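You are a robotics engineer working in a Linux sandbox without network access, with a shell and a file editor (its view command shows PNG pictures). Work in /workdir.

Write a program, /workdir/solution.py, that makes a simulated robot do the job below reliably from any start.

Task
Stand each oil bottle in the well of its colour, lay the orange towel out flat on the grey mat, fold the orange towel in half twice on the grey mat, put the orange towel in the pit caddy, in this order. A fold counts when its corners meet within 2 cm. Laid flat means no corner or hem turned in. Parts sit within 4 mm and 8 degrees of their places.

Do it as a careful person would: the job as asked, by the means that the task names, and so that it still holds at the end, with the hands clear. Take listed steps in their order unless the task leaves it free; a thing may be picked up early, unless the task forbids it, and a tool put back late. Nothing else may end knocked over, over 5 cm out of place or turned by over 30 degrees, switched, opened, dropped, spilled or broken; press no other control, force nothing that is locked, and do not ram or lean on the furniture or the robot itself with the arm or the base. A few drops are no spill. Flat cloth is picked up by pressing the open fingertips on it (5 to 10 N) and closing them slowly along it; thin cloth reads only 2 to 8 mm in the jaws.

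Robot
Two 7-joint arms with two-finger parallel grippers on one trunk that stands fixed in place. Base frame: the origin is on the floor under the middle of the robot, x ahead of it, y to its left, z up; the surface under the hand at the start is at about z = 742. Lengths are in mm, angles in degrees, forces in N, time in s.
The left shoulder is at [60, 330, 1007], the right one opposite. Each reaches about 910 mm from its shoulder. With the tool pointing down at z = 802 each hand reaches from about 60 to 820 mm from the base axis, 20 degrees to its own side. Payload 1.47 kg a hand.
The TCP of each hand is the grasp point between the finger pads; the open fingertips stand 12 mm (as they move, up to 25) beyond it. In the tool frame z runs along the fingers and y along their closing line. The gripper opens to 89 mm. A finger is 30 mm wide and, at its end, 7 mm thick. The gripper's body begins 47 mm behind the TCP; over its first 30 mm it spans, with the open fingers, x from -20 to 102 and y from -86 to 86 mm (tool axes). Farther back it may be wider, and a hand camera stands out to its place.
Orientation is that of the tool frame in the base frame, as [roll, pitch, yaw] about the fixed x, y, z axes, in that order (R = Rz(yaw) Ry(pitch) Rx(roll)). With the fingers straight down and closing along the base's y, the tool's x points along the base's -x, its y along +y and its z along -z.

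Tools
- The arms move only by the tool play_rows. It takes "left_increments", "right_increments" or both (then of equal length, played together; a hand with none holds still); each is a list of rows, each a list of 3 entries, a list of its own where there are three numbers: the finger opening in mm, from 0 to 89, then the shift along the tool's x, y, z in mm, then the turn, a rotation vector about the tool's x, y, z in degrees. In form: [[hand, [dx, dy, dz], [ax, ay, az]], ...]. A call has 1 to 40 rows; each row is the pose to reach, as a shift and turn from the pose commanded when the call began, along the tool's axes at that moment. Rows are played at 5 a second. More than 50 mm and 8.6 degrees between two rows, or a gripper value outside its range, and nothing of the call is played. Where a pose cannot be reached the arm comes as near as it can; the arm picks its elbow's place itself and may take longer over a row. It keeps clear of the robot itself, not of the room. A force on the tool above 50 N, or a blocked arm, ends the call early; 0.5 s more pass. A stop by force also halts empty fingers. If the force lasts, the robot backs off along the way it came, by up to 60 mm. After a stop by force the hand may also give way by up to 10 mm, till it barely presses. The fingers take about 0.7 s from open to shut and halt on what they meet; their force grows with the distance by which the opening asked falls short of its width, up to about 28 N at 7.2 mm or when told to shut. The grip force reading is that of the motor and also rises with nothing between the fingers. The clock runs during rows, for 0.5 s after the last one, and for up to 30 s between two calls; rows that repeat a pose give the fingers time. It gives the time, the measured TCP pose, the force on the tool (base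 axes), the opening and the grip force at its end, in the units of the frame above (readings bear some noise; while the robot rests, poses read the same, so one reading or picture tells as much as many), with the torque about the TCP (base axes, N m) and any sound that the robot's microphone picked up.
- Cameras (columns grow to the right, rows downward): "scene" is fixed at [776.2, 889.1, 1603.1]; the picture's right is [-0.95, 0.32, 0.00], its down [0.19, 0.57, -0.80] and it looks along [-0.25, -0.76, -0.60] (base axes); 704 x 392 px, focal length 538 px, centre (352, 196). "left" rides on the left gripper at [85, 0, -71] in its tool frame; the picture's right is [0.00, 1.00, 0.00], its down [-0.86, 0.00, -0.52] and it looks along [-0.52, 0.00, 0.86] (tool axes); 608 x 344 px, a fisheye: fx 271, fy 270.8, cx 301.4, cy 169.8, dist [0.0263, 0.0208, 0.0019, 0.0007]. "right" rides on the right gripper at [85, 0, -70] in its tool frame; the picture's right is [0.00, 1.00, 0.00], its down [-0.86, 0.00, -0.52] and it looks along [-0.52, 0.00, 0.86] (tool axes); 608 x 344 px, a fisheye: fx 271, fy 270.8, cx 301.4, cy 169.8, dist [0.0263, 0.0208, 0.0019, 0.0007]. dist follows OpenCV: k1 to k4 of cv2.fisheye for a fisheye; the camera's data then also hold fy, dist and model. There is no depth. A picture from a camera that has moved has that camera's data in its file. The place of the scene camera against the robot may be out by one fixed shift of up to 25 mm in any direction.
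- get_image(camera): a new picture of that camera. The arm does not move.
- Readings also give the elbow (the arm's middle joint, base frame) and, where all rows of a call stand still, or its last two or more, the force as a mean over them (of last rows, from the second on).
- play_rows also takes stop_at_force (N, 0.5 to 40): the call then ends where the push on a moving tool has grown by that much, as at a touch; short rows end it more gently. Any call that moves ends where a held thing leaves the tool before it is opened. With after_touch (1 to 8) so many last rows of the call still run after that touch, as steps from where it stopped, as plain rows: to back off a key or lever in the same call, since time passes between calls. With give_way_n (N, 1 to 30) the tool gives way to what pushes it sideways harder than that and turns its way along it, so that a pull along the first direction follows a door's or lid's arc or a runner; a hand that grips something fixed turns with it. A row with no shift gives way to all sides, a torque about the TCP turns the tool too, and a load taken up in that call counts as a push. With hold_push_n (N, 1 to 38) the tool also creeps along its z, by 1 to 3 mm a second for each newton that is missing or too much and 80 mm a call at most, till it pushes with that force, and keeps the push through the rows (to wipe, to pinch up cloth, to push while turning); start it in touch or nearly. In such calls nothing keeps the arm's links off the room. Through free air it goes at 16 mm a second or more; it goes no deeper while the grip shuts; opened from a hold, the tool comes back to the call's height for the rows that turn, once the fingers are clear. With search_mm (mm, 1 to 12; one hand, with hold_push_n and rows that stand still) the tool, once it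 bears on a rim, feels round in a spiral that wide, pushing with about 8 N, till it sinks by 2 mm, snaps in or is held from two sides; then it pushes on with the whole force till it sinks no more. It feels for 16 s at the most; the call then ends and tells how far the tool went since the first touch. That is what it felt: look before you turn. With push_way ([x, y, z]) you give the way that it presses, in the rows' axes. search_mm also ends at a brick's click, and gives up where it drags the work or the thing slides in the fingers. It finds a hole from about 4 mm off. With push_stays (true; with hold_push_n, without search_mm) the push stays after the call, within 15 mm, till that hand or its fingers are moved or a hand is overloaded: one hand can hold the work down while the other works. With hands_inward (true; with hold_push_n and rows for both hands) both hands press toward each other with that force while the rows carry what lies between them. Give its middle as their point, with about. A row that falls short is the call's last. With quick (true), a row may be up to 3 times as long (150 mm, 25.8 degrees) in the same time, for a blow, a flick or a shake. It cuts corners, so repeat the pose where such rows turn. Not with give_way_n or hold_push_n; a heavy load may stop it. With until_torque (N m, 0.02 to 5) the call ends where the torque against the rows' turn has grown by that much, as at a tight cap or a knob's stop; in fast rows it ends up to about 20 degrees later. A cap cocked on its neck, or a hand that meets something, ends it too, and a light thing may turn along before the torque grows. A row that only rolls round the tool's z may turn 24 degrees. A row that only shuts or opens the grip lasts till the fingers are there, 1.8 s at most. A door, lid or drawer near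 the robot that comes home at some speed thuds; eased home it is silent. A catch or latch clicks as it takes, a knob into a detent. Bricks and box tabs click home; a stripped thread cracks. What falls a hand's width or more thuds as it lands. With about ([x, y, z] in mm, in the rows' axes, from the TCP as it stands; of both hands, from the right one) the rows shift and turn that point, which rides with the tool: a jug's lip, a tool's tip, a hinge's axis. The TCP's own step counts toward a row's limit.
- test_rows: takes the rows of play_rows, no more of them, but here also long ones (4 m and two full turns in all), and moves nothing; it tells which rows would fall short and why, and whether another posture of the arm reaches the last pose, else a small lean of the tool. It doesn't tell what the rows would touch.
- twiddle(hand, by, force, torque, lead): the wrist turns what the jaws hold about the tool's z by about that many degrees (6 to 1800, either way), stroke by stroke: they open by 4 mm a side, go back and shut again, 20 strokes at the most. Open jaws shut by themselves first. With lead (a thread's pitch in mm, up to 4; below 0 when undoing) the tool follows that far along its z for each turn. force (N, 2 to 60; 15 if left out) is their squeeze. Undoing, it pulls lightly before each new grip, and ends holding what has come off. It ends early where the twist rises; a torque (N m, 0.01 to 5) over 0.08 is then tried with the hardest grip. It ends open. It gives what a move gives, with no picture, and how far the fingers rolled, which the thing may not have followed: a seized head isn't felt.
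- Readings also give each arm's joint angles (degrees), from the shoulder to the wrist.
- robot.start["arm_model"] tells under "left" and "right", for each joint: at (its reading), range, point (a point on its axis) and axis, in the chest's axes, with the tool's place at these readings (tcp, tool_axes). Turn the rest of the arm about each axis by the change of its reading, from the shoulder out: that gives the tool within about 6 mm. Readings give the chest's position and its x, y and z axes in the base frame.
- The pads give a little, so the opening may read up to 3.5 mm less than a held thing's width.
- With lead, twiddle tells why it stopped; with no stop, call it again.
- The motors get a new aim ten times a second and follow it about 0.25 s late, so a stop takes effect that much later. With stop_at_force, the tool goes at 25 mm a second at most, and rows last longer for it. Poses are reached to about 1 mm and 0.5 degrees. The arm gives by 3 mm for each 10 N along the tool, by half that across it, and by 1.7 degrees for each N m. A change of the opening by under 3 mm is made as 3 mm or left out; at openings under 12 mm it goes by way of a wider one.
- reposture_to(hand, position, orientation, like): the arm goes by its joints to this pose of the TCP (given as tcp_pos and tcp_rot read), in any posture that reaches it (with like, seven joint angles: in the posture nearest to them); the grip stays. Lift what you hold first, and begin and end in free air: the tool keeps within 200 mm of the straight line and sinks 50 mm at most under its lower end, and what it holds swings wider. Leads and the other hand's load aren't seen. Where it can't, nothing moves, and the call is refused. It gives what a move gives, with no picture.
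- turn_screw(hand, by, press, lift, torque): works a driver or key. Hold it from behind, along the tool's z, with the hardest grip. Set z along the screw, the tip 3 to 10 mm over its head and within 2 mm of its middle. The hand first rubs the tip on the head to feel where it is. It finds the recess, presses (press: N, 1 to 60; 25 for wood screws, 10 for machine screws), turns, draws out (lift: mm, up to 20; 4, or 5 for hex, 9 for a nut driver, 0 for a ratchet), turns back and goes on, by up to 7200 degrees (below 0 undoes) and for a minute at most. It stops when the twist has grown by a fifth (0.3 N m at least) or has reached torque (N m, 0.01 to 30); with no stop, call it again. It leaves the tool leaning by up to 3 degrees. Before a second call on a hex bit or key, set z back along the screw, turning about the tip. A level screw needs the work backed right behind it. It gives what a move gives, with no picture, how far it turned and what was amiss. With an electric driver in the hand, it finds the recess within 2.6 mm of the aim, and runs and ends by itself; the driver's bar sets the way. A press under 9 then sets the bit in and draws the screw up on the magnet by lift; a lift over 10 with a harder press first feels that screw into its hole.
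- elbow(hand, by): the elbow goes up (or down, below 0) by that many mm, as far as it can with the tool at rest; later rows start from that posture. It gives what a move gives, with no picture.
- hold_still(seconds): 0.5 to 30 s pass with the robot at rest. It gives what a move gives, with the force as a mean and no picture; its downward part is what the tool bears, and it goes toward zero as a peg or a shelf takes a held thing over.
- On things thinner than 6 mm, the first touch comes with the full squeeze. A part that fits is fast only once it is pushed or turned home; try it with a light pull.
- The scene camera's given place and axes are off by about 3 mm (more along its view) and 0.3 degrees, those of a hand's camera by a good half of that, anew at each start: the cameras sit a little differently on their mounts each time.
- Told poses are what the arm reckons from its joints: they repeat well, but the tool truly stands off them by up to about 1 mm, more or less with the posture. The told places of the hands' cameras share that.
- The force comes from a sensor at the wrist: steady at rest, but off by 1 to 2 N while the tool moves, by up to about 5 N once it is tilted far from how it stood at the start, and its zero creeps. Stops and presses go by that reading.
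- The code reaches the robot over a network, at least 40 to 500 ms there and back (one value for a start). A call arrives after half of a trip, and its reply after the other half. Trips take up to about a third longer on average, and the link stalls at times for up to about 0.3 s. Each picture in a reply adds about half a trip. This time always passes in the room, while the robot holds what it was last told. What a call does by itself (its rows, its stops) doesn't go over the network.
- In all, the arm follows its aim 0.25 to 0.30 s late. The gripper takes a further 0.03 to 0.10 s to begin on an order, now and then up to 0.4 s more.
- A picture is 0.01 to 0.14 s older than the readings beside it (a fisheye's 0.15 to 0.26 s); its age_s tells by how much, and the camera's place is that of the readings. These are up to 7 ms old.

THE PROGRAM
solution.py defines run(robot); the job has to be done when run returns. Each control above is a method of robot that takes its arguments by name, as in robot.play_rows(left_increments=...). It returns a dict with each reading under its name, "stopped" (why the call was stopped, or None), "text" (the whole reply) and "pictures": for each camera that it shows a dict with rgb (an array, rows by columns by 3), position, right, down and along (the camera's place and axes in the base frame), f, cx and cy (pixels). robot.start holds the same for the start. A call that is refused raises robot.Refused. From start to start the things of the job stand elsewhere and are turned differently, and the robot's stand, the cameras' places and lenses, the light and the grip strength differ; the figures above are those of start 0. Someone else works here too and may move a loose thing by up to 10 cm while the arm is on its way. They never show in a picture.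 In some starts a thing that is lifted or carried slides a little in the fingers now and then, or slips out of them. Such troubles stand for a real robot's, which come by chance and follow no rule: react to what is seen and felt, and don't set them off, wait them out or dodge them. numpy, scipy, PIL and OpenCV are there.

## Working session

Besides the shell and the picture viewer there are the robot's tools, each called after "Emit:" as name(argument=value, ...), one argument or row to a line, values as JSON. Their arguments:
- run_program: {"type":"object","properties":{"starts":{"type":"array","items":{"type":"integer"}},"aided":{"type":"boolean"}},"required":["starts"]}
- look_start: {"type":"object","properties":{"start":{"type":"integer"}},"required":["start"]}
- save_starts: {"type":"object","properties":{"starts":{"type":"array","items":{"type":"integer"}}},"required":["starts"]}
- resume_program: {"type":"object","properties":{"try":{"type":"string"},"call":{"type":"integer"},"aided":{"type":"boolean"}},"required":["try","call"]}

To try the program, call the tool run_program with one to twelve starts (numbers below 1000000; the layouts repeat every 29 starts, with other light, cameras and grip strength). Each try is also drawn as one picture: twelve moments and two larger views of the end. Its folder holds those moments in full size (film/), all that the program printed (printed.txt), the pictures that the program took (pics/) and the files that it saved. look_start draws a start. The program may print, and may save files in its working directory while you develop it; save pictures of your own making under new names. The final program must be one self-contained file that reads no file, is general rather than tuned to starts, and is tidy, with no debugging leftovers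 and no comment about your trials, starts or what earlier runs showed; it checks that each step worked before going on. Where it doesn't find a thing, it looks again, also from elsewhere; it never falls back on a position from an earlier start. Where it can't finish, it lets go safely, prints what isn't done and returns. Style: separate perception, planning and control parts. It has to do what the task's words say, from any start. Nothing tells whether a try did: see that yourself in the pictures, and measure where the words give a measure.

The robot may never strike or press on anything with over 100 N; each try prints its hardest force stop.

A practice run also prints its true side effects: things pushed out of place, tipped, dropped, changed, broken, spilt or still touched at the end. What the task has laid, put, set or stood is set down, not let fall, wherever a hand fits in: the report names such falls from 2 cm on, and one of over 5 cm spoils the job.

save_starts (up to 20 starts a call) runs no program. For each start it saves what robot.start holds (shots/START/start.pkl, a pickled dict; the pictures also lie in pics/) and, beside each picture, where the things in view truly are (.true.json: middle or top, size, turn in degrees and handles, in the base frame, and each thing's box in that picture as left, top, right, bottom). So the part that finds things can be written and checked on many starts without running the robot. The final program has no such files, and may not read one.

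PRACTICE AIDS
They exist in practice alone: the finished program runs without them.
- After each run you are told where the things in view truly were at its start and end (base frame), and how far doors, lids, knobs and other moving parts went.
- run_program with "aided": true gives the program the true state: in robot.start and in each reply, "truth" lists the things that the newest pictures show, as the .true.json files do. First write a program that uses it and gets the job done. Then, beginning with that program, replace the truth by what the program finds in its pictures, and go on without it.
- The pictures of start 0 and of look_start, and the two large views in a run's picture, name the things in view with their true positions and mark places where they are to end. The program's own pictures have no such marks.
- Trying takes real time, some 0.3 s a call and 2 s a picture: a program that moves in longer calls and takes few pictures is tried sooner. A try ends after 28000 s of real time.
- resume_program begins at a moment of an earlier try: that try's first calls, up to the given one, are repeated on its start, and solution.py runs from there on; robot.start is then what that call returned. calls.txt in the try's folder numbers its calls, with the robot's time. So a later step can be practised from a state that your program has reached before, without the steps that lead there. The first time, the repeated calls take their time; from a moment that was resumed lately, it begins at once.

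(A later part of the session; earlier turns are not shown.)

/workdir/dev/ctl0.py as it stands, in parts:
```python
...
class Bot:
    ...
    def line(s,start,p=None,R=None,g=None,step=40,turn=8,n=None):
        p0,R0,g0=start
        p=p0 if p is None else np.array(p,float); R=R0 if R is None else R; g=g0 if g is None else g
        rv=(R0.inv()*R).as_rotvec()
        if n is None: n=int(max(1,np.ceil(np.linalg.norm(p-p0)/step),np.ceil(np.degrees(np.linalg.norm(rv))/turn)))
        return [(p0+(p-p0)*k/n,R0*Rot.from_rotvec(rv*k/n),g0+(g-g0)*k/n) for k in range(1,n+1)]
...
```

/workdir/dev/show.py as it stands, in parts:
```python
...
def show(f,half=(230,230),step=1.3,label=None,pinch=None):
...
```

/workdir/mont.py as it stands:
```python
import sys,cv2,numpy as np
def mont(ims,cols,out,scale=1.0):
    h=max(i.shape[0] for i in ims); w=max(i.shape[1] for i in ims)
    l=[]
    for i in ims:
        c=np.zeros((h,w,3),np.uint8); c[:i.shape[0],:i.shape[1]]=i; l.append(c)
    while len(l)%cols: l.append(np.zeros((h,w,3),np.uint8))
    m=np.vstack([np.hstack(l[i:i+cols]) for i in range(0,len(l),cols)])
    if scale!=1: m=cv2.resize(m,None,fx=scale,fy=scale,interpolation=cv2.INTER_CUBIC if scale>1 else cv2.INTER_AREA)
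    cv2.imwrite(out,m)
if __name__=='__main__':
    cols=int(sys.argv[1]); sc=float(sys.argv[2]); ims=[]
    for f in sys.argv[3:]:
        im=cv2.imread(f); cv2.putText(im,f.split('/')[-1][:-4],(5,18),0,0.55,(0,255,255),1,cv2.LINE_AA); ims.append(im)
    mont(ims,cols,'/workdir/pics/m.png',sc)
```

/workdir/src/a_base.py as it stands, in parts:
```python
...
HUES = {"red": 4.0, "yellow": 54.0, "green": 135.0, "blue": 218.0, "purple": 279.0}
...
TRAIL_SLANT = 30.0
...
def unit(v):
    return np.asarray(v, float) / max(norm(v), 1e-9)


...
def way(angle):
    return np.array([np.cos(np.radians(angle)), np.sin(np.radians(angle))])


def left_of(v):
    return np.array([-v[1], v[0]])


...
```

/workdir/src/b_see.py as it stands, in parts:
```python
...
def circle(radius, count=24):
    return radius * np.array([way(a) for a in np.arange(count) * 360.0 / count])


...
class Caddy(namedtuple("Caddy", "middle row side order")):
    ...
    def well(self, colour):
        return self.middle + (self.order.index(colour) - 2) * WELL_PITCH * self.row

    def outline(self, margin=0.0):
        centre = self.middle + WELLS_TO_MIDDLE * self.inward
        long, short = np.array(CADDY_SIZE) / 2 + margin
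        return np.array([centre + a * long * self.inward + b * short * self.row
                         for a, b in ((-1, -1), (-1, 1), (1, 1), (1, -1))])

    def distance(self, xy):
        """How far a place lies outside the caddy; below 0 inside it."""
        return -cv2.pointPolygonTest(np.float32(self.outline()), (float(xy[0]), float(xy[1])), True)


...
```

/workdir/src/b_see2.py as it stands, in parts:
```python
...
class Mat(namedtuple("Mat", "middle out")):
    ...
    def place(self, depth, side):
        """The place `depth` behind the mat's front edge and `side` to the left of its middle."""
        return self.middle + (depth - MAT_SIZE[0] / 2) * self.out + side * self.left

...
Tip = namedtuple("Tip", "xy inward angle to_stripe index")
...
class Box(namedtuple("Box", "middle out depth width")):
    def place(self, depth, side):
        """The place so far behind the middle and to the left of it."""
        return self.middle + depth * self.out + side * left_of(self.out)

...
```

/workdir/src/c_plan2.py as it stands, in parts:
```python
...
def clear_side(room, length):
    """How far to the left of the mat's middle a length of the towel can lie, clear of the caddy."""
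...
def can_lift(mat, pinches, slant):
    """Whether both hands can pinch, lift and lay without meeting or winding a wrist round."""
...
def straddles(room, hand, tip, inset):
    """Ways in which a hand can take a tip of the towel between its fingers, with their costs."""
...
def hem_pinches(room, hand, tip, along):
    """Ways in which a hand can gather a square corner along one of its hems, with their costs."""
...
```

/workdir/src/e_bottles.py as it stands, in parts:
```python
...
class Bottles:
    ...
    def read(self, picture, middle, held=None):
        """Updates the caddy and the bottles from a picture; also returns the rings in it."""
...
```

```bash
cd /workdir; for s in 2 5 11 12 14 16; do echo "== $s"; grep -h '^SPREAD' runs/055_start$s/log.txt | sed 's/SPREAD //; s/([0-9,]*)//g'; done
```

```text
== 2
[4] 0.27 13 362; [5] 0.41 x3 207; [6] 0.30 1h3h 392; [7] 0.57 02 394; [8] 0.44 3h2 207; [9] 0.71 0h1hH 192; [10] 1.01 FLAT
[15] 0.52 xhxhH 188; [16] 0.48 3h1h 191; [17] 0.44 xx 223; [18] 0.29 xh2h 194; [19] 0.52 0h1h 194; [20] 0.72 3h2hH 192; [21] 1.00 FLAT
[26] 0.54 1h2h missed; [27] 0.53 12 missed; [28] 0.53 12 missed; [29] 0.51 12h missed; [30] 0.51 12h missed; [31] 0.49 1 None; [33] 0.42 21 331; [34] 0.81 23 203; [35] 0.54 1h0h 194; [36] 0.77 2h3hH 191; [37] 1.00 FLAT
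[42] 0.53 xhxhH 195; [43] 0.51 xhxhH 180; [44] 0.50 xhxhH 175; [45] 0.48 2h0h 198; [46] 0.75 2h3hH 192; [47] 1.00 FLAT
[52] 0.52 xhxhH 194; [53] 0.52 xhxhH 190; [54] 0.50 xhxhH 188; [55] 0.48 1h3h 197; [56] 0.44 3hx 210; [57] 0.37 0 None; [58] 0.33 2hx 256; [59] 0.39 23h 205; [60] 0.57 0h3 261; [61] 0.51 1hx 234; [62] 0.43 0h3 277; [63] 0.53 13 362; [64] 0.41 x2 226; [65] 0.36 x None; [67] 0.33 13h 313; [68] 0.45 0hx 222; 0.52 False
== 5
[4] 0.30 23 202; [5] 0.49 1h0hH 192; [6] 0.99 FLAT
[11] 0.51 xhxhH 194; [12] 0.50 xhxhH 192; [13] 0.51 xhxhH 186; [14] 0.49 xhxhH 165; [15] 0.50 xhxhH 179; [16] 0.50 xhxhH 180; [17] 0.50 2 None; [18] 0.31 12 327; [19] 0.75 32 150; [20] 0.60 01h 183; [21] 0.76 3h2hH 181; [22] 0.97 FLAT
[27] 0.37 xx 211; [28] 0.33 x1h 235; [29] 0.74 xh1h 213; [30] 0.57 3h2h 207; [31] 0.71 0h1hH 192; [32] 1.00 FLAT
[36] 0.26 31 172; [37] 0.29 3x 337; [38] 0.46 x2h 104; [39] 0.45 1h2 309; [40] 0.59 0h3h 321; [41] 0.65 1h2h 319; [42] 0.47 0h3h 324; [43] 0.63 1h2h 317; [44] 0.64 0h3h 316; [45] 0.53 1h2h 318; [46] 0.46 0 None; [47] 0.45 x0h 220; [48] 0.33 2h0 393; [49] 0.64 1h0h 193; [50] 0.77 2h3hH 189; [51] 0.99 FLAT
[56] 0.51 xhxhH 188; [57] 0.50 xhxhH 181; [58] 0.49 1h3h 331; [59] 0.40 10h 183; [60] 0.80 2h3hH 193; [61] 0.98 FLAT
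[65] 0.44 0h2 304; [67] 0.46 0h3h 236; [68] 0.44 xxh 297; [69] 0.53 xh3 360; [70] 0.63 23 162; [71] 0.68 2h3h 182; [72] 0.61 1h0hH 191; [73] 0.99 FLAT
== 11
[4] 0.26 xh3h 226; [5] 0.50 2h3h 185; [6] 0.69 1h0hH 177; [7] 0.98 FLAT
[12] 0.51 xhxhH 194; [13] 0.50 xhxhH 180; [14] 0.51 xhxhH 169; [15] 0.49 1h3h 196; [16] 0.47 xhxhH 197; [17] 0.68 xhxhH 180; [18] 0.67 xhxhH 179; [19] 0.67 1h0h 180; [20] 0.81 2h3hH 183; [21] 0.98 FLAT
[25] 0.33 30 313; [26] 0.62 32h 167; [27] 0.67 0h1h 192; [28] 0.73 3h2hH 179; [29] 0.99 FLAT
[33] 0.43 1x 339; [34] 0.69 10 136; [35] 0.40 20 395; [36] 0.43 23 208; [37] 0.54 0h3h 242; [38] 0.56 x1h 146; [39] 0.73 3h2hH 178; [40] 0.98 FLAT
[45] 0.51 xhxhH 195; [46] 0.50 xxh 197; [47] 0.40 3h1h 311; [48] 0.60 01h 197; [49] 0.71 3h2hH 175; [50] 0.98 FLAT
[54] 0.37 0h1 160; [55] 0.38 0h2 184; [56] 0.38 x3 200; [57] 0.26 xh1h 215; [58] 0.59 3h2hH 180; [59] 0.93 3h2hH 176; [60] 0.98 FLAT
== 12
[4] 0.27 xh3h 195; [5] 0.72 1h0hH 192; [6] 1.00 FLAT
[11] 0.52 xhxhH 193; [12] 0.49 xhxhH 177; [13] 0.51 1h3hSLIP; [14] 0.40 3h0 292; [16] 0.67 32h 180; [17] 0.73 0h1hH 192; [18] 1.00 FLAT
[22] 0.39 02 384; [23] 0.55 01h 217; [24] 0.70 3h2hH 192; [25] 1.00 FLAT
[29] 0.30 x0h 140; [30] 0.27 xhx 151; [31] 0.41 32 224; [32] 0.38 3 None; [33] 0.47 03h missed; [34] 0.46 03h 295; [35] 0.68 1h2h 316; [36] 0.69 0h3h 320; [37] 0.69 1h2h 317; [38] 0.70 0h3h 321; [39] 0.63 1h2h 315; [40] 0.67 0 None; [41] 0.51 2h1 158; [42] 0.67 1h0 207; [43] 0.71 2h3hH 193; [44] 1.00 FLAT
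[48] 0.27 xx 143; [49] 0.29 xh2 176; [50] 0.36 12 317; [51] 0.77 0h3h 319; [52] 0.68 13h 393; [53] 0.51 x2 369; [54] 0.54 0h3 318; [56] 0.80 1h2 328; [57] 0.61 2 None; [58] 0.45 12h 267; [59] 0.72 03h 326; [60] 0.69 13h 393; [61] 0.51 x2h 346; [62] 0.58 03h 267; [63] 0.62 x2h 252; [64] 0.61 0 None; 0.38 False
== 14
[4] 0.25 23 184; [5] 0.33 03 224; [6] 0.55 0h3h 330; [7] 0.62 1h2 313; [8] 0.56 0h3h 319; [9] 0.48 0h2h 312; [10] 0.46 02h 316; [11] 0.31 32 171; [12] 0.58 0 None; [13] 0.58 30 missed; [14] 0.58 30h missed; [15] 0.57 30h missed; [16] 0.54 23h 156; [17] 0.64 1h0hH 194; [18] 1.00 FLAT
[24] 0.53 xhxhH 195; [25] 0.49 xhxhH 181; [26] 0.49 xhxhH 162; [27] 0.51 2h0 221; [28] 0.47 xx 229; [29] 0.27 x None; [31] 0.42 01 180; [32] 0.54 03h 303; [33] 0.56 02h 394; [34] 0.51 1h2 332; [35] 0.51 0h3h 325; [36] 0.33 12h 327; [37] 0.38 2 None; [38] 0.44 1h2 260; [39] 0.80 10 185; [40] 0.74 2h3hH 193; 1.00 True
== 16
[4] 0.26 x0h 142; [5] 0.24 23h 329; [6] 0.42 x0h 194; [7] 0.39 xhx 177; [8] 0.38 x3 243; [9] 0.26 x3 234; [10] 0.29 23h 191; [11] 0.75 1h0hH 193; [12] 0.99 FLAT
[17] 0.28 x0 255; [18] 0.33 30h 283; [19] 0.39 2h0 386; [20] 0.39 21 318; [21] 0.50 01 207; [22] 0.74 3h2hH 192; [23] 0.98 3h2 183; [24] 0.71 0h1hH 192; [25] 1.00 FLAT
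[29] 0.51 0hx 268; [30] 0.49 0h3h 277; [31] 0.73 2h3h 194; [32] 0.79 1h0hH 193; [33] 0.99 FLAT
[37] 0.37 3h0h 273; [38] 0.78 1h0 150; [39] 0.68 1h2 235; [40] 0.56 xh3h 226; [41] 0.52 12h 288; [42] 0.33 x2 240; [43] 0.40 2 None; [44] 0.38 1h2h 332; [45] 0.60 x0h 113; [46] 0.41 2x 216; [47] 0.76 2h1h 286; [48] 0.70 0h1 141; [49] 0.47 03h 224; [50] 0.56 x2h 253; [51] 0.60 3hx 142; [52] 0.57 3 None; 0.39 False
```

```bash
cd /workdir; cat > dev/sq.py <<'E'
import sys,glob,re; sys.path.insert(0,'/workdir/dev')
from show import *
# sq.py COLS RUN start:a-b ...
ims=[]
for a in sys.argv[3:]:
    s,ns=a.split(':'); r=f'/workdir/runs/{sys.argv[2]}_start{s}'; log=open(r+'/log.txt').read()
    for part in ns.split(','):
        lo,hi=(part.split('-')*2)[:2]
        for n in range(int(lo),int(hi)+1):
            m=re.search(rf'^pic {n} .*?(?=^pic |\Z)',log,re.S|re.M).group(0); pin=re.search(r'PINCH (.*)',m)
            ims.append(show(glob.glob(r+f'/v_{n:02d}_*')[0],half=(225,255),step=1.9,pinch=eval(pin.group(1)) if pin else None))
mont(ims,int(sys.argv[1]),'/workdir/pics/m.png',1)
E
python3 dev/sq.py 5 055 5:40-44 12:35-39 14:6-10 12:51-53,59-60
```

```text
(no output)
```

View /workdir/pics/m.png

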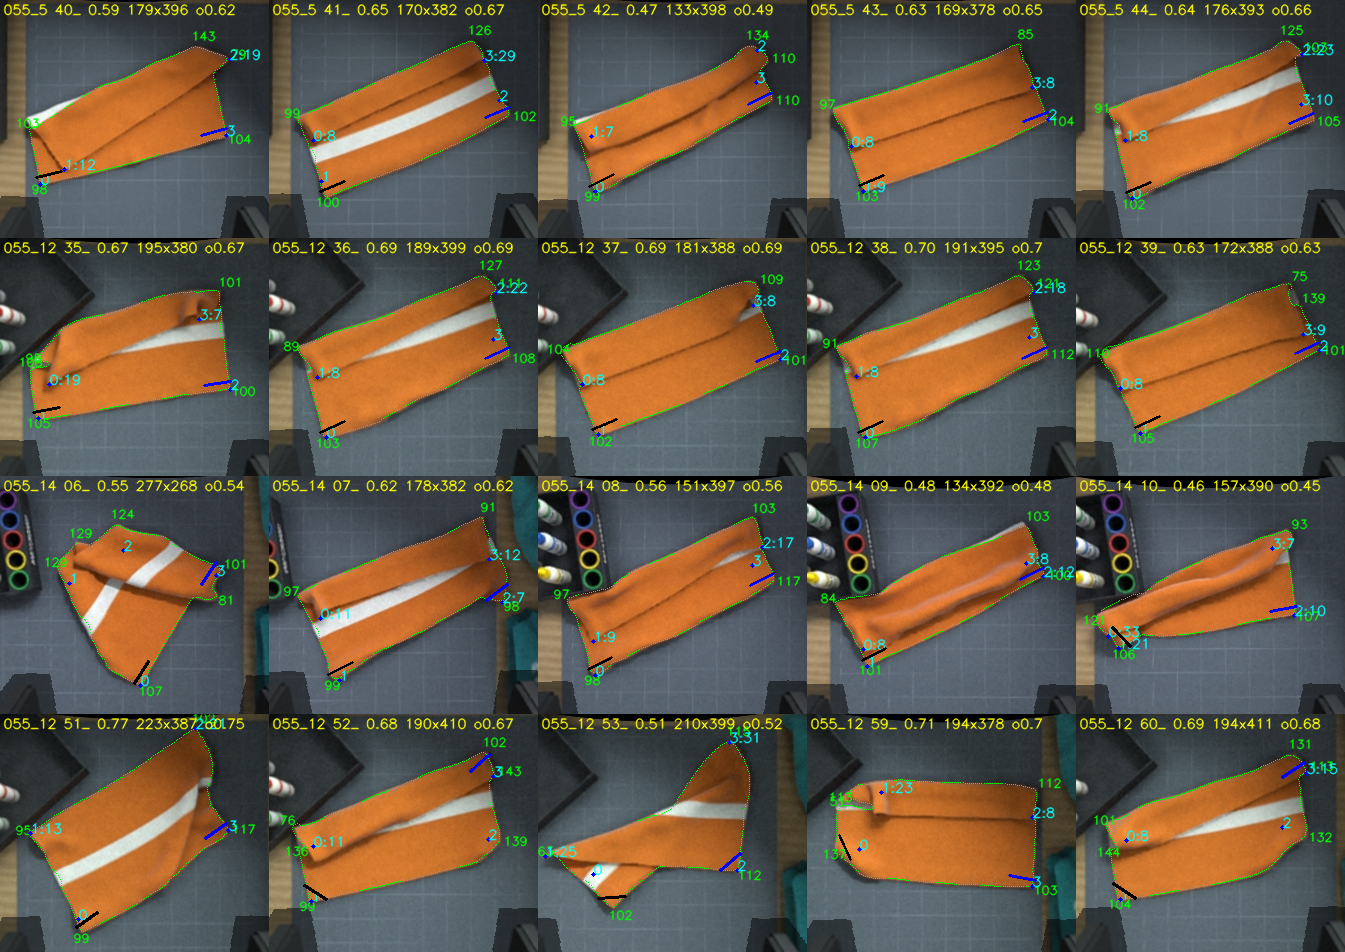

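```bash
cd /workdir; cat > dev/elb.py <<'E'
import re,glob,sys,numpy as np
for r in sorted(glob.glob(f'runs/{sys.argv[1]}_start*')):
    L=open(r+'/log.txt').read().splitlines(); out=[]
    for i,l in enumerate(L):
        for h,p,q,e in re.findall(r' ([lr])\d+ (\[.*?\]) F.*? q(\[.*?\]) e(\[.*?\])',l): out.append((eval(e)[0],i,h,p,q,e))
    out.sort(); print(r[5:],*[f'\n   {o[1]} {o[2]} {o[3]} {o[4]} {o[5]}' for o in out[:int(sys.argv[2])]])
E
python3 dev/elb.py 055 2; grep -n '!! off\|blocked\|force' runs/055_start5/log.txt | grep -v stop_at_force | cut -c1-260 | head -20
```

```text
055_start11 
   449 r [359.8, -281.5, 1156.1] [1, -32, -10, 119, 24, 96, -6] [-51, -341, 1283] 
   450 r [359.7, -281.8, 1157.6] [1, -32, -10, 119, 24, 96, -6] [-51, -341, 1283]
055_start12 
   1049 l [255.5, -128.3, 1011.7] [-24, -67, 65, 130, 79, 72, -29] [-160, 181, 1141] 
   1071 l [255.2, -124.8, 1037.9] [-24, -68, 62, 128, 76, 75, 30] [-159, 179, 1140]
055_start14 
   511 l [303.2, -34.6, 1068.9] [-7, -47, 46, 135, 54, 61, 27] [-123, 269, 1233] 
   602 l [304.3, -7.8, 1051.6] [-4, -45, 42, 138, 49, 62, -119] [-117, 282, 1242]
055_start16 
   741 l [303.7, 0.9, 1080.9] [-22, -58, 45, 133, 60, 80, 50] [-139, 209, 1192] 
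   742 l [329.0, 1.2, 1046.1] [-24, -57, 49, 138, 66, 73, 45] [-132, 203, 1195]
055_start2 
   68 l [204.7, -71.5, 1012.3] [6, -55, 54, 144, 60, 55, 53] [-165, 309, 1200] 
   1142 l [204.1, -112.3, 1061.3] [-3, -55, 56, 131, 59, 62, 38] [-160, 273, 1200]
055_start5 
   1279 l [203.4, -31.5, 1030.6] [-6, -66, 50, 139, 58, 79, 46] [-188, 262, 1155] 
   1278 l [214.0, -28.7, 1045.2] [-8, -64, 48, 137, 57, 79, 42] [-181, 259, 1166]
298:   !! off left [-0.9, 0.1, -10.0] 0.8 stretch 640 roll 135
625:   . 1276.4 play l6 [202.6, -56.0, 1122.7] F[0.1, 0.6, 0.5] w6.5/9.2 q[19, -42, 36, 127, 31, 66, 32] e[-107, 353, 1252] r6 [353.3, -377.3, 1120.3] F[-0.2, 0.8, -0.4] w7.2/7.7 q[69, -56, -55, 110, -14, 108, -74] e[19, -558, 1194]  stopped in row 4 (right ha
627:   . 1279.3 play l3 [207.9, -55.5, 1036.2] F[0.4, 0.1, 0.6] w6.5/10.1 q[21, -42, 40, 141, 36, 52, 29] e[-107, 358, 1251] r3 [358.4, -381.5, 1035.3] F[-0.1, 0.8, -0.1] w7.2/7.7 q[66, -61, -61, 123, -20, 98, -78] e[2, -571, 1172]  stopped in row 3 (right han
628:   . 1280.3 play l2 [213.8, -54.8, 1027.7] F[0.5, 0.5, -0.1] w6.5/10.2 q[21, -41, 40, 142, 36, 50, 28] e[-103, 357, 1255] r2 [364.2, -381.0, 1027.9] F[0.0, 0.8, -0.3] w7.2/7.8 q[67, -61, -62, 123, -21, 97, -78] e[7, -572, 1171]  stopped in row 2 (right han
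630:   . 1283.8 play l8 [231.0, -57.4, 1006.7] F[0.4, 0.2, 0.6] w6.5/10.1 q[22, -38, 41, 145, 39, 42, 24] e[-90, 351, 1263] r8 [382.1, -383.7, 1005.0] F[0.0, 0.8, -0.3] w7.2/8.0 q[67, -56, -67, 124, -20, 92, -82] e[15, -562, 1188]  stopped in row 2 (right hand
841:   . 1708.3 play l8 [298.0, -160.2, 1032.0] F[0.5, 0.3, 3.4] w9.9/25.2 q[40, 4, 24, 105, 4, 60, 80] e[101, 269, 1295] r8 [308.9, -393.2, 1025.1] F[-0.1, -0.2, -0.2] w7.2/23.3 q[61, -80, -45, 139, -37, 103, 29] e[-45, -595, 1094]  stopped in row 5 (right ha
842:   . 1709.2 play l5 [297.6, -159.3, 1034.0] F[-0.2, 0.2, 3.4] w9.9/25.8 q[39, 4, 24, 105, 4, 60, 79] e[99, 271, 1296] r5 [307.9, -391.2, 1026.3] F[0.1, 0.2, -0.1] w7.2/23.2 q[61, -80, -45, 138, -37, 103, 29] e[-45, -595, 1094]  stopped in row 2 (right hand
843:   . 1710.0 play l5 [297.5, -158.7, 1037.5] F[0.8, 0.4, 4.9] w9.5/25.8 q[39, 4, 24, 105, 5, 60, 78] e[98, 271, 1297] r5 [306.7, -390.9, 1026.8] F[-0.2, 0.1, -0.1] w7.2/23.6 q[61, -80, -45, 138, -36, 103, 29] e[-45, -594, 1095]  stopped in row 2 (right hand
844:   . 1710.9 play l5 [298.0, -155.0, 1041.0] F[0.0, 1.1, 4.5] w9.5/24.6 q[38, 3, 24, 106, 6, 60, 78] e[94, 276, 1298] r5 [305.8, -387.5, 1029.8] F[0.1, 0.2, -0.5] w7.2/23.5 q[61, -80, -45, 138, -35, 103, 29] e[-44, -594, 1095]  stopped in row 2 (right hand)
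845:   . 1711.8 play l5 [298.0, -152.8, 1044.9] F[1.4, 0.9, 5.5] w9.5/25.0 q[37, 2, 25, 106, 7, 60, 77] e[92, 279, 1298] r5 [305.5, -386.2, 1031.0] F[0.2, 0.2, -0.1] w7.2/23.5 q[61, -80, -45, 138, -35, 103, 29] e[-43, -593, 1096]  stopped in row 2 (right hand)
846:   . 1712.7 play l5 [297.4, -151.8, 1044.8] F[0.5, 0.5, 2.9] w9.5/25.3 q[36, 1, 25, 107, 7, 59, 76] e[90, 279, 1299] r5 [305.3, -384.0, 1032.5] F[0.2, 0.1, -0.3] w7.2/23.5 q[61, -79, -45, 138, -34, 103, 30] e[-43, -594, 1098]  stopped in row 2 (right hand)
873:   . 1768.7 play l8 [266.8, -24.9, 945.7] F[1.3, 0.7, 0.0] w4.2/28.2 q[30, -27, 30, 151, 30, 32, 61] e[-33, 353, 1289] r8 [430.8, -381.8, 946.1] F[-0.3, 0.3, -0.3] w6.1/3.6 q[79, -56, -80, 121, -26, 85, 15] e[66, -573, 1177]  stopped in row 5 (right hand):
874:   . 1769.6 play l6 [269.8, -26.1, 942.3] F[1.5, -0.4, -0.3] w4.2/27.9 q[30, -26, 30, 152, 30, 31, 60] e[-30, 350, 1289] r6 [435.6, -382.2, 942.4] F[-0.3, -0.1, -0.8] w6.1/4.3 q[80, -56, -81, 120, -26, 84, 15] e[70, -574, 1175]  stopped in row 2 (right han
875:   . 1770.5 play l5 [274.6, -26.6, 938.6] F[0.9, 0.9, 0.1] w4.2/27.7 q[30, -25, 30, 151, 31, 30, 59] e[-24, 348, 1292] r5 [439.4, -382.4, 939.5] F[-0.5, 0.0, -0.3] w6.1/3.8 q[81, -56, -82, 120, -27, 84, 15] e[75, -574, 1176]  stopped in row 2 (right hand):
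876:   . 1771.5 play l12 [277.5, -26.4, 936.4] F[1.3, 0.8, 0.7] w4.2/27.9 q[30, -24, 30, 151, 31, 29, 58] e[-21, 345, 1293] r12 [443.0, -382.5, 936.6] F[-0.3, 0.0, -0.4] w6.1/3.6 q[82, -56, -83, 119, -27, 84, 15] e[78, -575, 1176]  stopped in row 2 (right hand
877:   . 1772.4 play l11 [285.2, -26.7, 929.7] F[1.2, 0.8, 0.0] w4.2/27.9 q[29, -22, 29, 151, 30, 28, 57] e[-12, 341, 1295] r11 [449.7, -382.4, 930.2] F[-0.1, -0.3, -0.5] w6.1/3.9 q[84, -56, -84, 118, -27, 83, 15] e[84, -574, 1174]  stopped in row 2 (right han
878:   . 1773.3 play l11 [288.7, -26.3, 927.5] F[1.1, 0.8, 0.0] w4.2/27.7 q[29, -21, 29, 151, 30, 27, 57] e[-9, 338, 1296] r11 [453.5, -383.3, 927.9] F[-0.3, 0.3, -0.3] w6.1/4.0 q[84, -56, -85, 118, -28, 83, 14] e[89, -574, 1174]  stopped in row 2 (right hand)
879:   . 1774.5 play l11 [307.9, -26.4, 910.2] F[0.6, 1.6, -0.8] w4.2/28.0 q[28, -16, 28, 151, 32, 22, 53] e[14, 326, 1301] r11 [472.4, -383.0, 909.8] F[0.1, 0.3, -0.3] w6.1/4.1 q[89, -57, -89, 115, -29, 81, 14] e[109, -575, 1168]  stopped in row 3 (right hand
880:   . 1775.5 play l10 [316.1, -26.6, 903.5] F[1.7, 0.5, 0.1] w4.2/27.7 q[28, -14, 27, 150, 32, 21, 51] e[26, 320, 1303] r10 [481.4, -383.2, 903.6] F[0.5, 0.2, -0.5] w6.1/3.6 q[91, -57, -91, 114, -29, 81, 14] e[118, -575, 1166]  stopped in row 3 (right hand)
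1046:   . 2117.1 play l3 [211.8, -30.6, 1037.2] F[0.5, 0.4, 0.4] w4.2/4.1 q[11, -46, 43, 138, 39, 64, 62] e[-127, 331, 1236] r3 [358.4, -349.3, 1036.0] F[0.0, 0.3, -0.2] w5.3/4.2 q[72, -66, -59, 125, -24, 98, 6] e[22, -589, 1148]  stopped in row 3 (right hand)
```

```bash
cd /workdir; grep -ho 'stopped in row.*' runs/055_start*/log.txt runs/044*/log.txt | sed 's/row [0-9]*/row N/; s/[0-9.]\+/#/g' | sort | uniq -c | sort -rn | head; sed -n '624,630p;840,841p;873p;1276,1283p' runs/055_start5/log.txt | sed 's/ F\[[^]]*\]//g' | cut -c1-400
```

```text
    482 stopped in row N (right hand): the force on the tool changed by as much as was asked;  now lies on the row's line, as far along as the tool got 
    449 stopped in row N (left hand): the force on the tool changed by as much as was asked;  now lies on the row's line, as far along as the tool got 
    104 stopped in row N (right hand): the arm was blocked (forearm on something outside);  is now the measured one 
     63 stopped in row N (right hand): the arm was blocked;  is now the measured one 
     11 stopped in row N (right hand): the held thing left the tool;  is now the measured one 
      1 stopped in row N (left hand): the held thing left the tool;  is now the measured one  heard: thud
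      1 stopped in row N (left hand): the held thing left the tool;  is now the measured one 
   . 1274.3 play l7 [203.4, -55.4, 1157.0] w6.5/9.9 q[18, -41, 35, 121, 29, 71, 33] e[-101, 350, 1257] r7 [355.8, -382.4, 1156.4] w7.2/7.6 q[75, -58, -53, 103, -15, 113, -70] e[40, -565, 1189]   
   . 1276.4 play l6 [202.6, -56.0, 1122.7] w6.5/9.2 q[19, -42, 36, 127, 31, 66, 32] e[-107, 353, 1252] r6 [353.3, -377.3, 1120.3] w7.2/7.7 q[69, -56, -55, 110, -14, 108, -74] e[19, -558, 1194]  stopped in row 4 (right hand): the arm was blocked (forearm on something outside);  is now the measured one 
   . 1277.8 play l4 [202.5, -56.1, 1044.4] w6.5/9.7 q[21, -42, 40, 139, 35, 54, 30] e[-109, 359, 1250] r4 [354.5, -380.9, 1043.3] w7.2/7.9 q[65, -61, -60, 123, -20, 99, -78] e[0, -571, 1171]   
   . 1279.3 play l3 [207.9, -55.5, 1036.2] w6.5/10.1 q[21, -42, 40, 141, 36, 52, 29] e[-107, 358, 1251] r3 [358.4, -381.5, 1035.3] w7.2/7.7 q[66, -61, -61, 123, -20, 98, -78] e[2, -571, 1172]  stopped in row 3 (right hand): the arm was blocked;  is now the measured one 
   . 1280.3 play l2 [213.8, -54.8, 1027.7] w6.5/10.2 q[21, -41, 40, 142, 36, 50, 28] e[-103, 357, 1255] r2 [364.2, -381.0, 1027.9] w7.2/7.8 q[67, -61, -62, 123, -21, 97, -78] e[7, -572, 1171]  stopped in row 2 (right hand): the arm was blocked (forearm on something outside);  is now the measured one 
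   . 1282.1 play l2 [227.4, -55.8, 1010.3] w6.5/9.6 q[21, -39, 41, 145, 38, 44, 25] e[-93, 352, 1261] r2 [378.9, -381.6, 1009.6] w7.2/7.6 q[69, -60, -66, 123, -23, 94, -79] e[17, -572, 1172]   
   . 1283.8 play l8 [231.0, -57.4, 1006.7] w6.5/10.1 q[22, -38, 41, 145, 39, 42, 24] e[-90, 351, 1263] r8 [382.1, -383.7, 1005.0] w7.2/8.0 q[67, -56, -67, 124, -20, 92, -82] e[15, -562, 1188]  stopped in row 2 (right hand): the arm was blocked (forearm on something outside);  is now the measured one 
   . 1706.8 play l6 [288.4, -181.6, 937.4] w9.9/26.0 q[47, 20, 22, 98, -9, 64, 92] e[144, 209, 1266] r6 [308.0, -406.3, 937.1] w7.6/23.9 q[57, -82, -52, 152, -52, 99, 29] e[-58, -592, 1082]   
   . 1708.3 play l8 [298.0, -160.2, 1032.0] w9.9/25.2 q[40, 4, 24, 105, 4, 60, 80] e[101, 269, 1295] r8 [308.9, -393.2, 1025.1] w7.2/23.3 q[61, -80, -45, 139, -37, 103, 29] e[-45, -595, 1094]  stopped in row 5 (right hand): the arm was blocked (forearm on something outside);  is now the measured one 
   . 1768.7 play l8 [266.8, -24.9, 945.7] w4.2/28.2 q[30, -27, 30, 151, 30, 32, 61] e[-33, 353, 1289] r8 [430.8, -381.8, 946.1] w6.1/3.6 q[79, -56, -80, 121, -26, 85, 15] e[66, -573, 1177]  stopped in row 5 (right hand): the arm was blocked (forearm on something outside);  is now the measured one 
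   . 2511.8 play l6 [308.5, -10.4, 1157.8] w7.6/10.9 q[-17, -40, 38, 117, 50, 86, 18] e[-80, 253, 1257] r6 [331.2, -393.8, 1156.5] w6.5/6.1 q[60, -63, -46, 113, -14, 105, 130] e[-31, -560, 1172]  stopped in row 2 (right hand): the arm was blocked;  is now the measured one 
   . 2512.8 play l6 [302.7, -11.4, 1157.6] w7.6/11.5 q[-16, -40, 38, 117, 50, 86, 20] e[-83, 254, 1256] r6 [332.1, -393.2, 1155.9] w6.5/6.3 q[60, -63, -47, 113, -14, 105, 130] e[-28, -561, 1173]  stopped in row 2 (right hand): the arm was blocked;  is now the measured one 
   . 2514.8 play l9 [286.1, -14.2, 1132.6] w7.6/11.5 q[-15, -46, 40, 122, 51, 84, 24] e[-107, 251, 1240] r9 [337.6, -390.9, 1132.3] w6.5/6.1 q[58, -60, -49, 116, -13, 103, 123] e[-32, -553, 1181]  stopped in row 4 (right hand): the arm was blocked (forearm on something outside);  is now the measured one 
   . 2517.7 play l7 [214.0, -28.7, 1045.2] w7.6/11.2 q[-8, -64, 48, 137, 57, 79, 42] e[-181, 259, 1166] r7 [359.0, -378.8, 1042.6] w6.1/6.4 q[64, -59, -60, 123, -18, 97, 107] e[-3, -562, 1181]  stopped in row 7 (right hand): the arm was blocked (forearm on something outside);  is now the measured one 
   . 2518.5 play l1 [203.4, -31.5, 1030.6] w7.6/10.8 q[-6, -66, 50, 139, 58, 79, 46] e[-188, 262, 1155] r1 [364.2, -376.9, 1029.2] w6.5/6.5 q[66, -58, -62, 124, -19, 96, 105] e[3, -564, 1181]   
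   . 2519.7 play l3 [228.3, -32.4, 997.0] w7.6/11.3 q[-9, -64, 55, 142, 62, 73, 42] e[-178, 247, 1165] r3 [390.0, -378.4, 995.1] w6.5/6.5 q[70, -58, -69, 124, -22, 91, 103] e[24, -569, 1180]   
   . 2521.9 play l8 [346.6, -27.8, 897.3] w7.6/11.1 q[-31, -48, 77, 144, 86, 52, 13] e[-93, 177, 1210] r8 [510.0, -377.3, 896.0] w6.5/6.1 q[98, -58, -95, 108, -30, 80, 100] e[146, -572, 1156]   
   . 2524.0 play l7 [446.0, -28.7, 798.6] w7.6/10.9 q[-68, -51, 105, 130, 102, 51, -5] e[19, 90, 1179] r7 [608.3, -378.1, 799.3] w6.5/5.8 q[121, -69, -110, 85, -36, 78, 96] e[245, -546, 1093]   
```

```bash
cd /workdir; for r in runs/055_start* runs/044_start* runs/040_start*; do echo -n "$r $(grep -c 'was blocked' $r/log.txt); "; done; echo; grep -h 'was blocked' runs/055_start*/log.txt | grep -o ' r[0-9]* \[.*' | sed 's/ F\[[^]]*\]//g; s/ w[^ ]*//' | awk 'NR%12==0' | cut -c1-150; ls runs/055_start5/film | head -20
```

```text
runs/055_start11 0; runs/055_start12 0; runs/055_start14 6; runs/055_start16 7; runs/055_start2 43; runs/055_start5 98; runs/044_start1 0; runs/044_start11 0; runs/044_start12 0; runs/044_start14 0; runs/044_start2 0; runs/044_start20 13; runs/044_start5 0; runs/044_start8 0; runs/040_start1 0; runs/040_start11 0; runs/040_start12 0; runs/040_start14 0; runs/040_start20 0; runs/040_start26 0; runs/040_start3 0; runs/040_start9 0; 
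 r1 [310.2, -296.9, 1105.6] q[55, -56, -42, 128, -5, 96, 26] e[-36, -531, 1203]  stopped in row 1 (right hand): the arm was blocked (forearm on someth
 r8 [460.6, -379.8, 916.0] q[75, -56, -83, 128, -28, 67, -34] e[47, -575, 1175]  stopped in row 2 (right hand): the arm was blocked;  is now the measu
 r3 [217.0, -423.2, 1154.6] q[45, -69, -44, 116, -5, 120, -25] e[-97, -541, 1145]  stopped in row 3 (right hand): the arm was blocked (forearm on some
 r2 [529.8, -390.1, 803.8] q[97, -56, -108, 119, -30, 53, -24] e[139, -574, 1159]  stopped in row 2 (right hand): the arm was blocked (forearm on some
 r8 [382.1, -383.7, 1005.0] q[67, -56, -67, 124, -20, 92, -82] e[15, -562, 1188]  stopped in row 2 (right hand): the arm was blocked (forearm on somet
 r11 [449.7, -382.4, 930.2] q[84, -56, -84, 118, -27, 83, 15] e[84, -574, 1174]  stopped in row 2 (right hand): the arm was blocked;  is now the measu
 r15 [400.2, -350.2, 995.8] q[77, -64, -68, 124, -28, 92, 3] e[50, -588, 1154]  stopped in row 3 (right hand): the arm was blocked;  is now the measur
 r7 [319.4, -387.7, 959.1] q[70, -86, -53, 144, -49, 107, 84] e[-1, -616, 1057]  stopped in row 2 (right hand): the arm was blocked (forearm on someth
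 r15 [350.3, -371.5, 943.7] q[74, -83, -60, 140, -50, 101, 82] e[25, -618, 1069]  stopped in row 2 (right hand): the arm was blocked (forearm on somet
 r3 [358.2, -298.0, 995.5] q[82, -89, -58, 136, -40, 96, 44] e[64, -626, 1039]  stopped in row 3 (right hand): the arm was blocked (forearm on somethi
 r3 [394.3, -338.8, 1130.3] q[86, -73, -48, 113, -31, 103, 42] e[80, -602, 1126]  stopped in row 2 (right hand): the arm was blocked;  is now the meas
 r6 [331.2, -393.8, 1156.5] q[60, -63, -46, 113, -14, 105, 130] e[-31, -560, 1172]  stopped in row 2 (right hand): the arm was blocked;  is now the me
00_0s.png
01_80s.png
02_134s.png
03_260s.png
04_501s.png
05_692s.png
06_952s.png
07_1174s.png
08_1608s.png
09_2198s.png
10_2437s.png
11_2792s.png
```

View /workdir/shots/5/pics/000_scene.png

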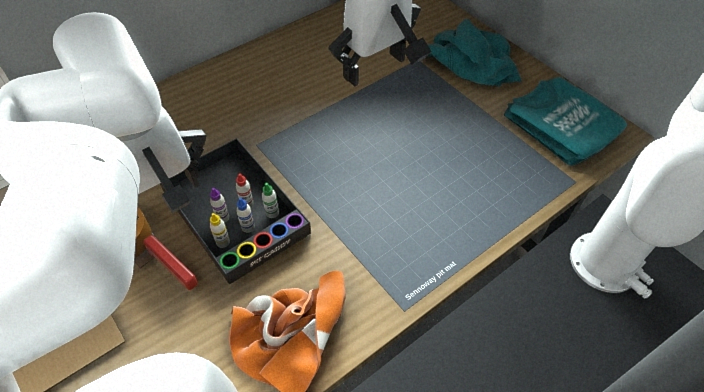

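```bash
cd /workdir; cat > dev/sw.py <<'E'
import re,glob,sys,numpy as np
import matplotlib
E
cat > dev/sw.py <<'E'
import re,glob,sys,numpy as np,cv2
im=np.full((900,1300,3),255,np.uint8)
for k,r in enumerate(sys.argv[1:]):
    L=open('runs/'+r+'/log.txt').read().splitlines(); y0=k*300
    for v in (-600,-500,-400,-330,-200): cv2.line(im,(0,y0+int(-v/2-60)),(1300,y0+int(-v/2-60)),(200,200,200),1); cv2.putText(im,str(v),(0,y0+int(-v/2-60)),0,.4,(0,0,0))
    pts=[];tc=[]
    for l in L:
        m=re.search(r' r\d+ (\[.*?\]) F.*? q(\[.*?\]) e(\[.*?\])',l)
        if not m: continue
        t=float(l.split()[1]); e=eval(m[3]); p=eval(m[1])
        if t>1300: break
        pts.append((t,y0-e[1]/2-60)); tc.append((t,y0-p[1]/2-60))
        if ' repo ' in l: cv2.circle(im,(int(t),int(pts[-1][1])),4,(0,160,0),-1)
        if 'was blocked' in l: cv2.circle(im,(int(t),int(pts[-1][1])),4,(0,0,255),-1)
    cv2.polylines(im,[np.int32(tc)],False,(255,180,180)); cv2.polylines(im,[np.int32(pts)],False,(0,0,0))
cv2.imwrite('pics/m.png',im)
E
python3 dev/sw.py 055_start5 055_start14 055_start2
```

```text
(no output)
```

View /workdir/pics/m.png

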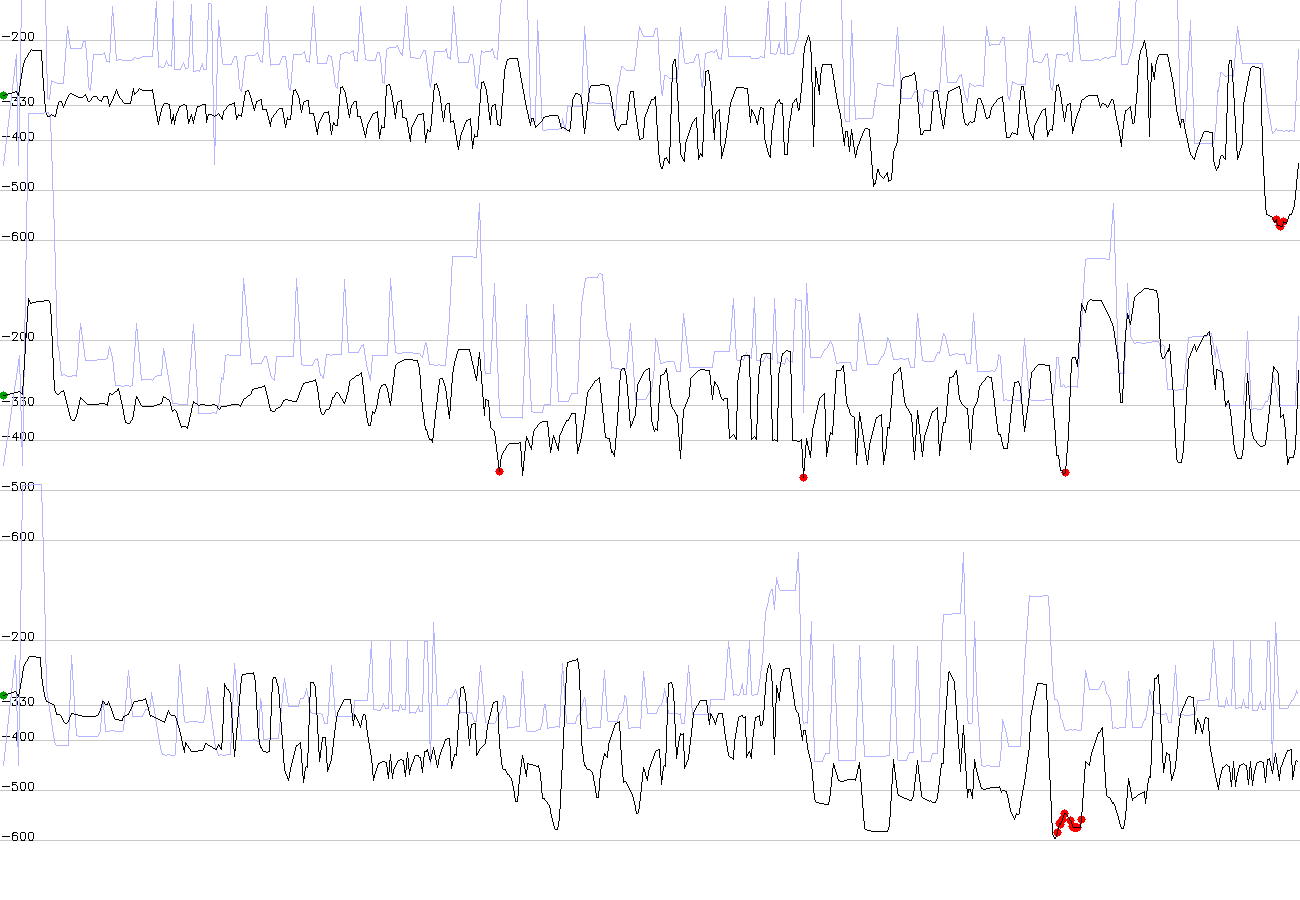

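```bash
cd /workdir; cat dev/room.py; cat > dev/rooms.py <<'E'
import sys; sys.path.insert(0,'/workdir/dev')
from room import *
from mont import mont
ims=[]
for s,room in ROOMS.items():
    im=np.full((170,200,3),255,np.uint8); m=room.mat
    def px(q): return (int(140-(q[1]-m.middle[1])/4.5),int(90-(q[0]-m.middle[0])/4.5))
    cv2.polylines(im,[np.int32([px(m.place(d,e)) for d,e in ((0,-237),(0,237),(494,237),(494,-237))])],True,(128,128,128))
    cv2.polylines(im,[np.int32([px(q) for q in room.caddy.outline()])],True,(0,0,0))
    for c in HUES: cv2.circle(im,px(room.caddy.well(c)),3,(0,0,255))
    cv2.putText(im,f'{s} {m.middle[0]:.0f},{m.middle[1]:.0f} s{clear_side(room,372):.0f}/{clear_side(room,241):.0f}',(2,165),0,.4,(255,0,0))
    ims.append(im)
mont(ims,6,'/workdir/pics/m.png',1)
E

```

```text
import sys,glob,json,pickle,os; sys.path.insert(0,'/workdir')
from solution import *
def room(s):
    T={}
    for f in glob.glob(f'/workdir/shots/{s%29}/pics/*.true.json'):
        j=json.load(open(f))
        for t in (j if isinstance(j,list) else j.get('things',j.get('truth',[]))): T[t['name'],'top' in t]=t
    c=np.array(T['pit caddy',False]['centre'][:2],float); tr=np.array(T['pit caddy',True]['top'][:2],float)
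    a=T['pit caddy',False]; ang=a['yaw']
    inw=max((way(ang+90*k) for k in range(4)),key=lambda v:v@(tr-c))
    return Room(Caddy(c-115*inw,-left_of(inw),1,tuple(HUES)),Mat(np.array(T['grey mat',True]['top'][:2],float),way(0)))
```

```bash
cd /workdir; echo 'ROOMS={s:room(s) for s in range(29)}' >> dev/room.py; sed -i 's/^from solution import \*/os.chdir("\/tmp")\nfrom solution import */' dev/room.py; python3 dev/rooms.py
```

```text
(no output)
```

View /workdir/pics/m.png

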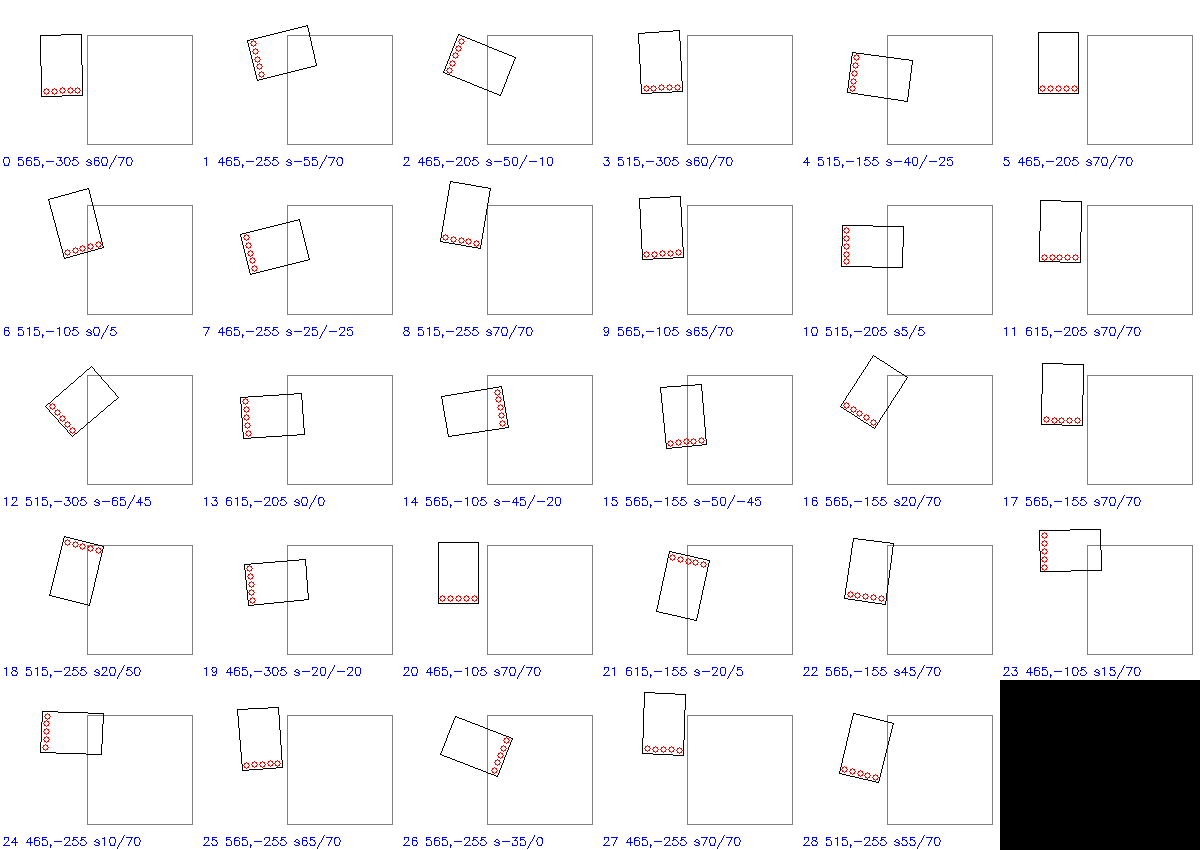

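```bash
cd /workdir; cat > dev/wide.py <<'E'
import sys; sys.path.insert(0,'/workdir/dev')
from room import *
def feasible(room,L,R,inL,inR):
    tl,tr=Tip(L,inL,100.,100.,0),Tip(R,inR,100.,100.,1); ac=unit(L-R)
    op=[[(c+.8,p) for c,p in straddles(room,h,t,18.)]+hem_pinches(room,h,t,al) for h,t,al in (('left',tl,-ac),('right',tr,ac))]
    pl=sorted([(c+d,{'left':a,'right':b}) for (c,a),(d,b) in product(*op) if max(c,d)<6],key=lambda e:e[0])
    for c,p in pl[:150]:
        if can_lift(room.mat,p,TRAIL_SLANT): return c
    return None
for s,room in list(ROOMS.items())[::2]:
    m=room.mat; row=[]
    for skew in (-45,-30,0,15,30,45):
        o=way(skew); l=left_of(o); best=None
        for near in (20,):
            c=np.array([[0,186],[0,-186],[257,-186],[257,186]])@np.array([o,l])  # NL NR FR FL
            c-= [c[:,0].min(),c[:,1].min()]
            for right in (-230,-270,-190):
                q=np.array([m.place(near+a,right+b) for a,b in c])
                if min(room.caddy.distance(p) for p in np.vstack([np.linspace(q[0],q[3],8),np.linspace(q[2],q[3],8)]))<10: continue
                inw=[unit(o-l),unit(o+l),unit(-o+l),unit(-o-l)]
                a=feasible(room,q[3],q[0],inw[3],inw[0]) if skew>=0 else None
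                b=feasible(room,q[1],q[2],inw[1],inw[2]) if skew<=0 else None
                best='%s%s%d'%('L%.0f'%a if a is not None else '-','R%.0f'%b if b is not None else '-',right)
                if a is not None or b is not None: break
        row.append(f'{skew}:{best}')
    print(s,*row,flush=True)
E
time python3 dev/wide.py
```

```text
0 -45:-R1-230 -30:-R1-190 0:L1--230 15:L0--230 30:L0--230 45:L1--230
2 -45:None -30:None 0:L7--230 15:None 30:None 45:L2--270
4 -45:None -30:None 0:L1R2-270 15:None 30:None 45:None
6 -45:-R0-270 -30:-R1-270 0:L1R1-230 15:L3--230 30:L4--230 45:L0--230
8 -45:-R1-230 -30:-R1-230 0:L1--230 15:L0--230 30:L0--230 45:L0--230
10 -45:None -30:None 0:L1R2-230 15:L3--270 30:None 45:L2--270
12 -45:-R2-270 -30:---270 0:L1--230 15:L1--230 30:L1--230 45:L0--230
14 -45:None -30:None 0:L1R3-270 15:None 30:---270 45:L1--270
16 -45:-R0-230 -30:-R1-230 0:L1R2-230 15:L0--230 30:L0--230 45:L0--230
18 -45:-R1-270 -30:-R1-230 0:L1--230 15:L2--230 30:L0--270 45:L2--230
20 -45:-R0-230 -30:-R1-230 0:L1R1-230 15:L1--230 30:L0--230 45:L0--230
22 -45:-R0-230 -30:-R1-230 0:L1R2-230 15:L0--230 30:L1--230 45:L1--230
24 -45:-R1-270 -30:-R1-230 0:L1R2-230 15:L0--230 30:L1--230 45:L1--230
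26 -45:None -30:-R3-270 0:L2--230 15:L6--270 30:None 45:L2--270
28 -45:-R1-230 -30:-R1-230 0:L1--230 15:L0--230 30:L0--230 45:L0--230
real	0m3.065s
user	0m3.231s
sys	0m0.040s
```

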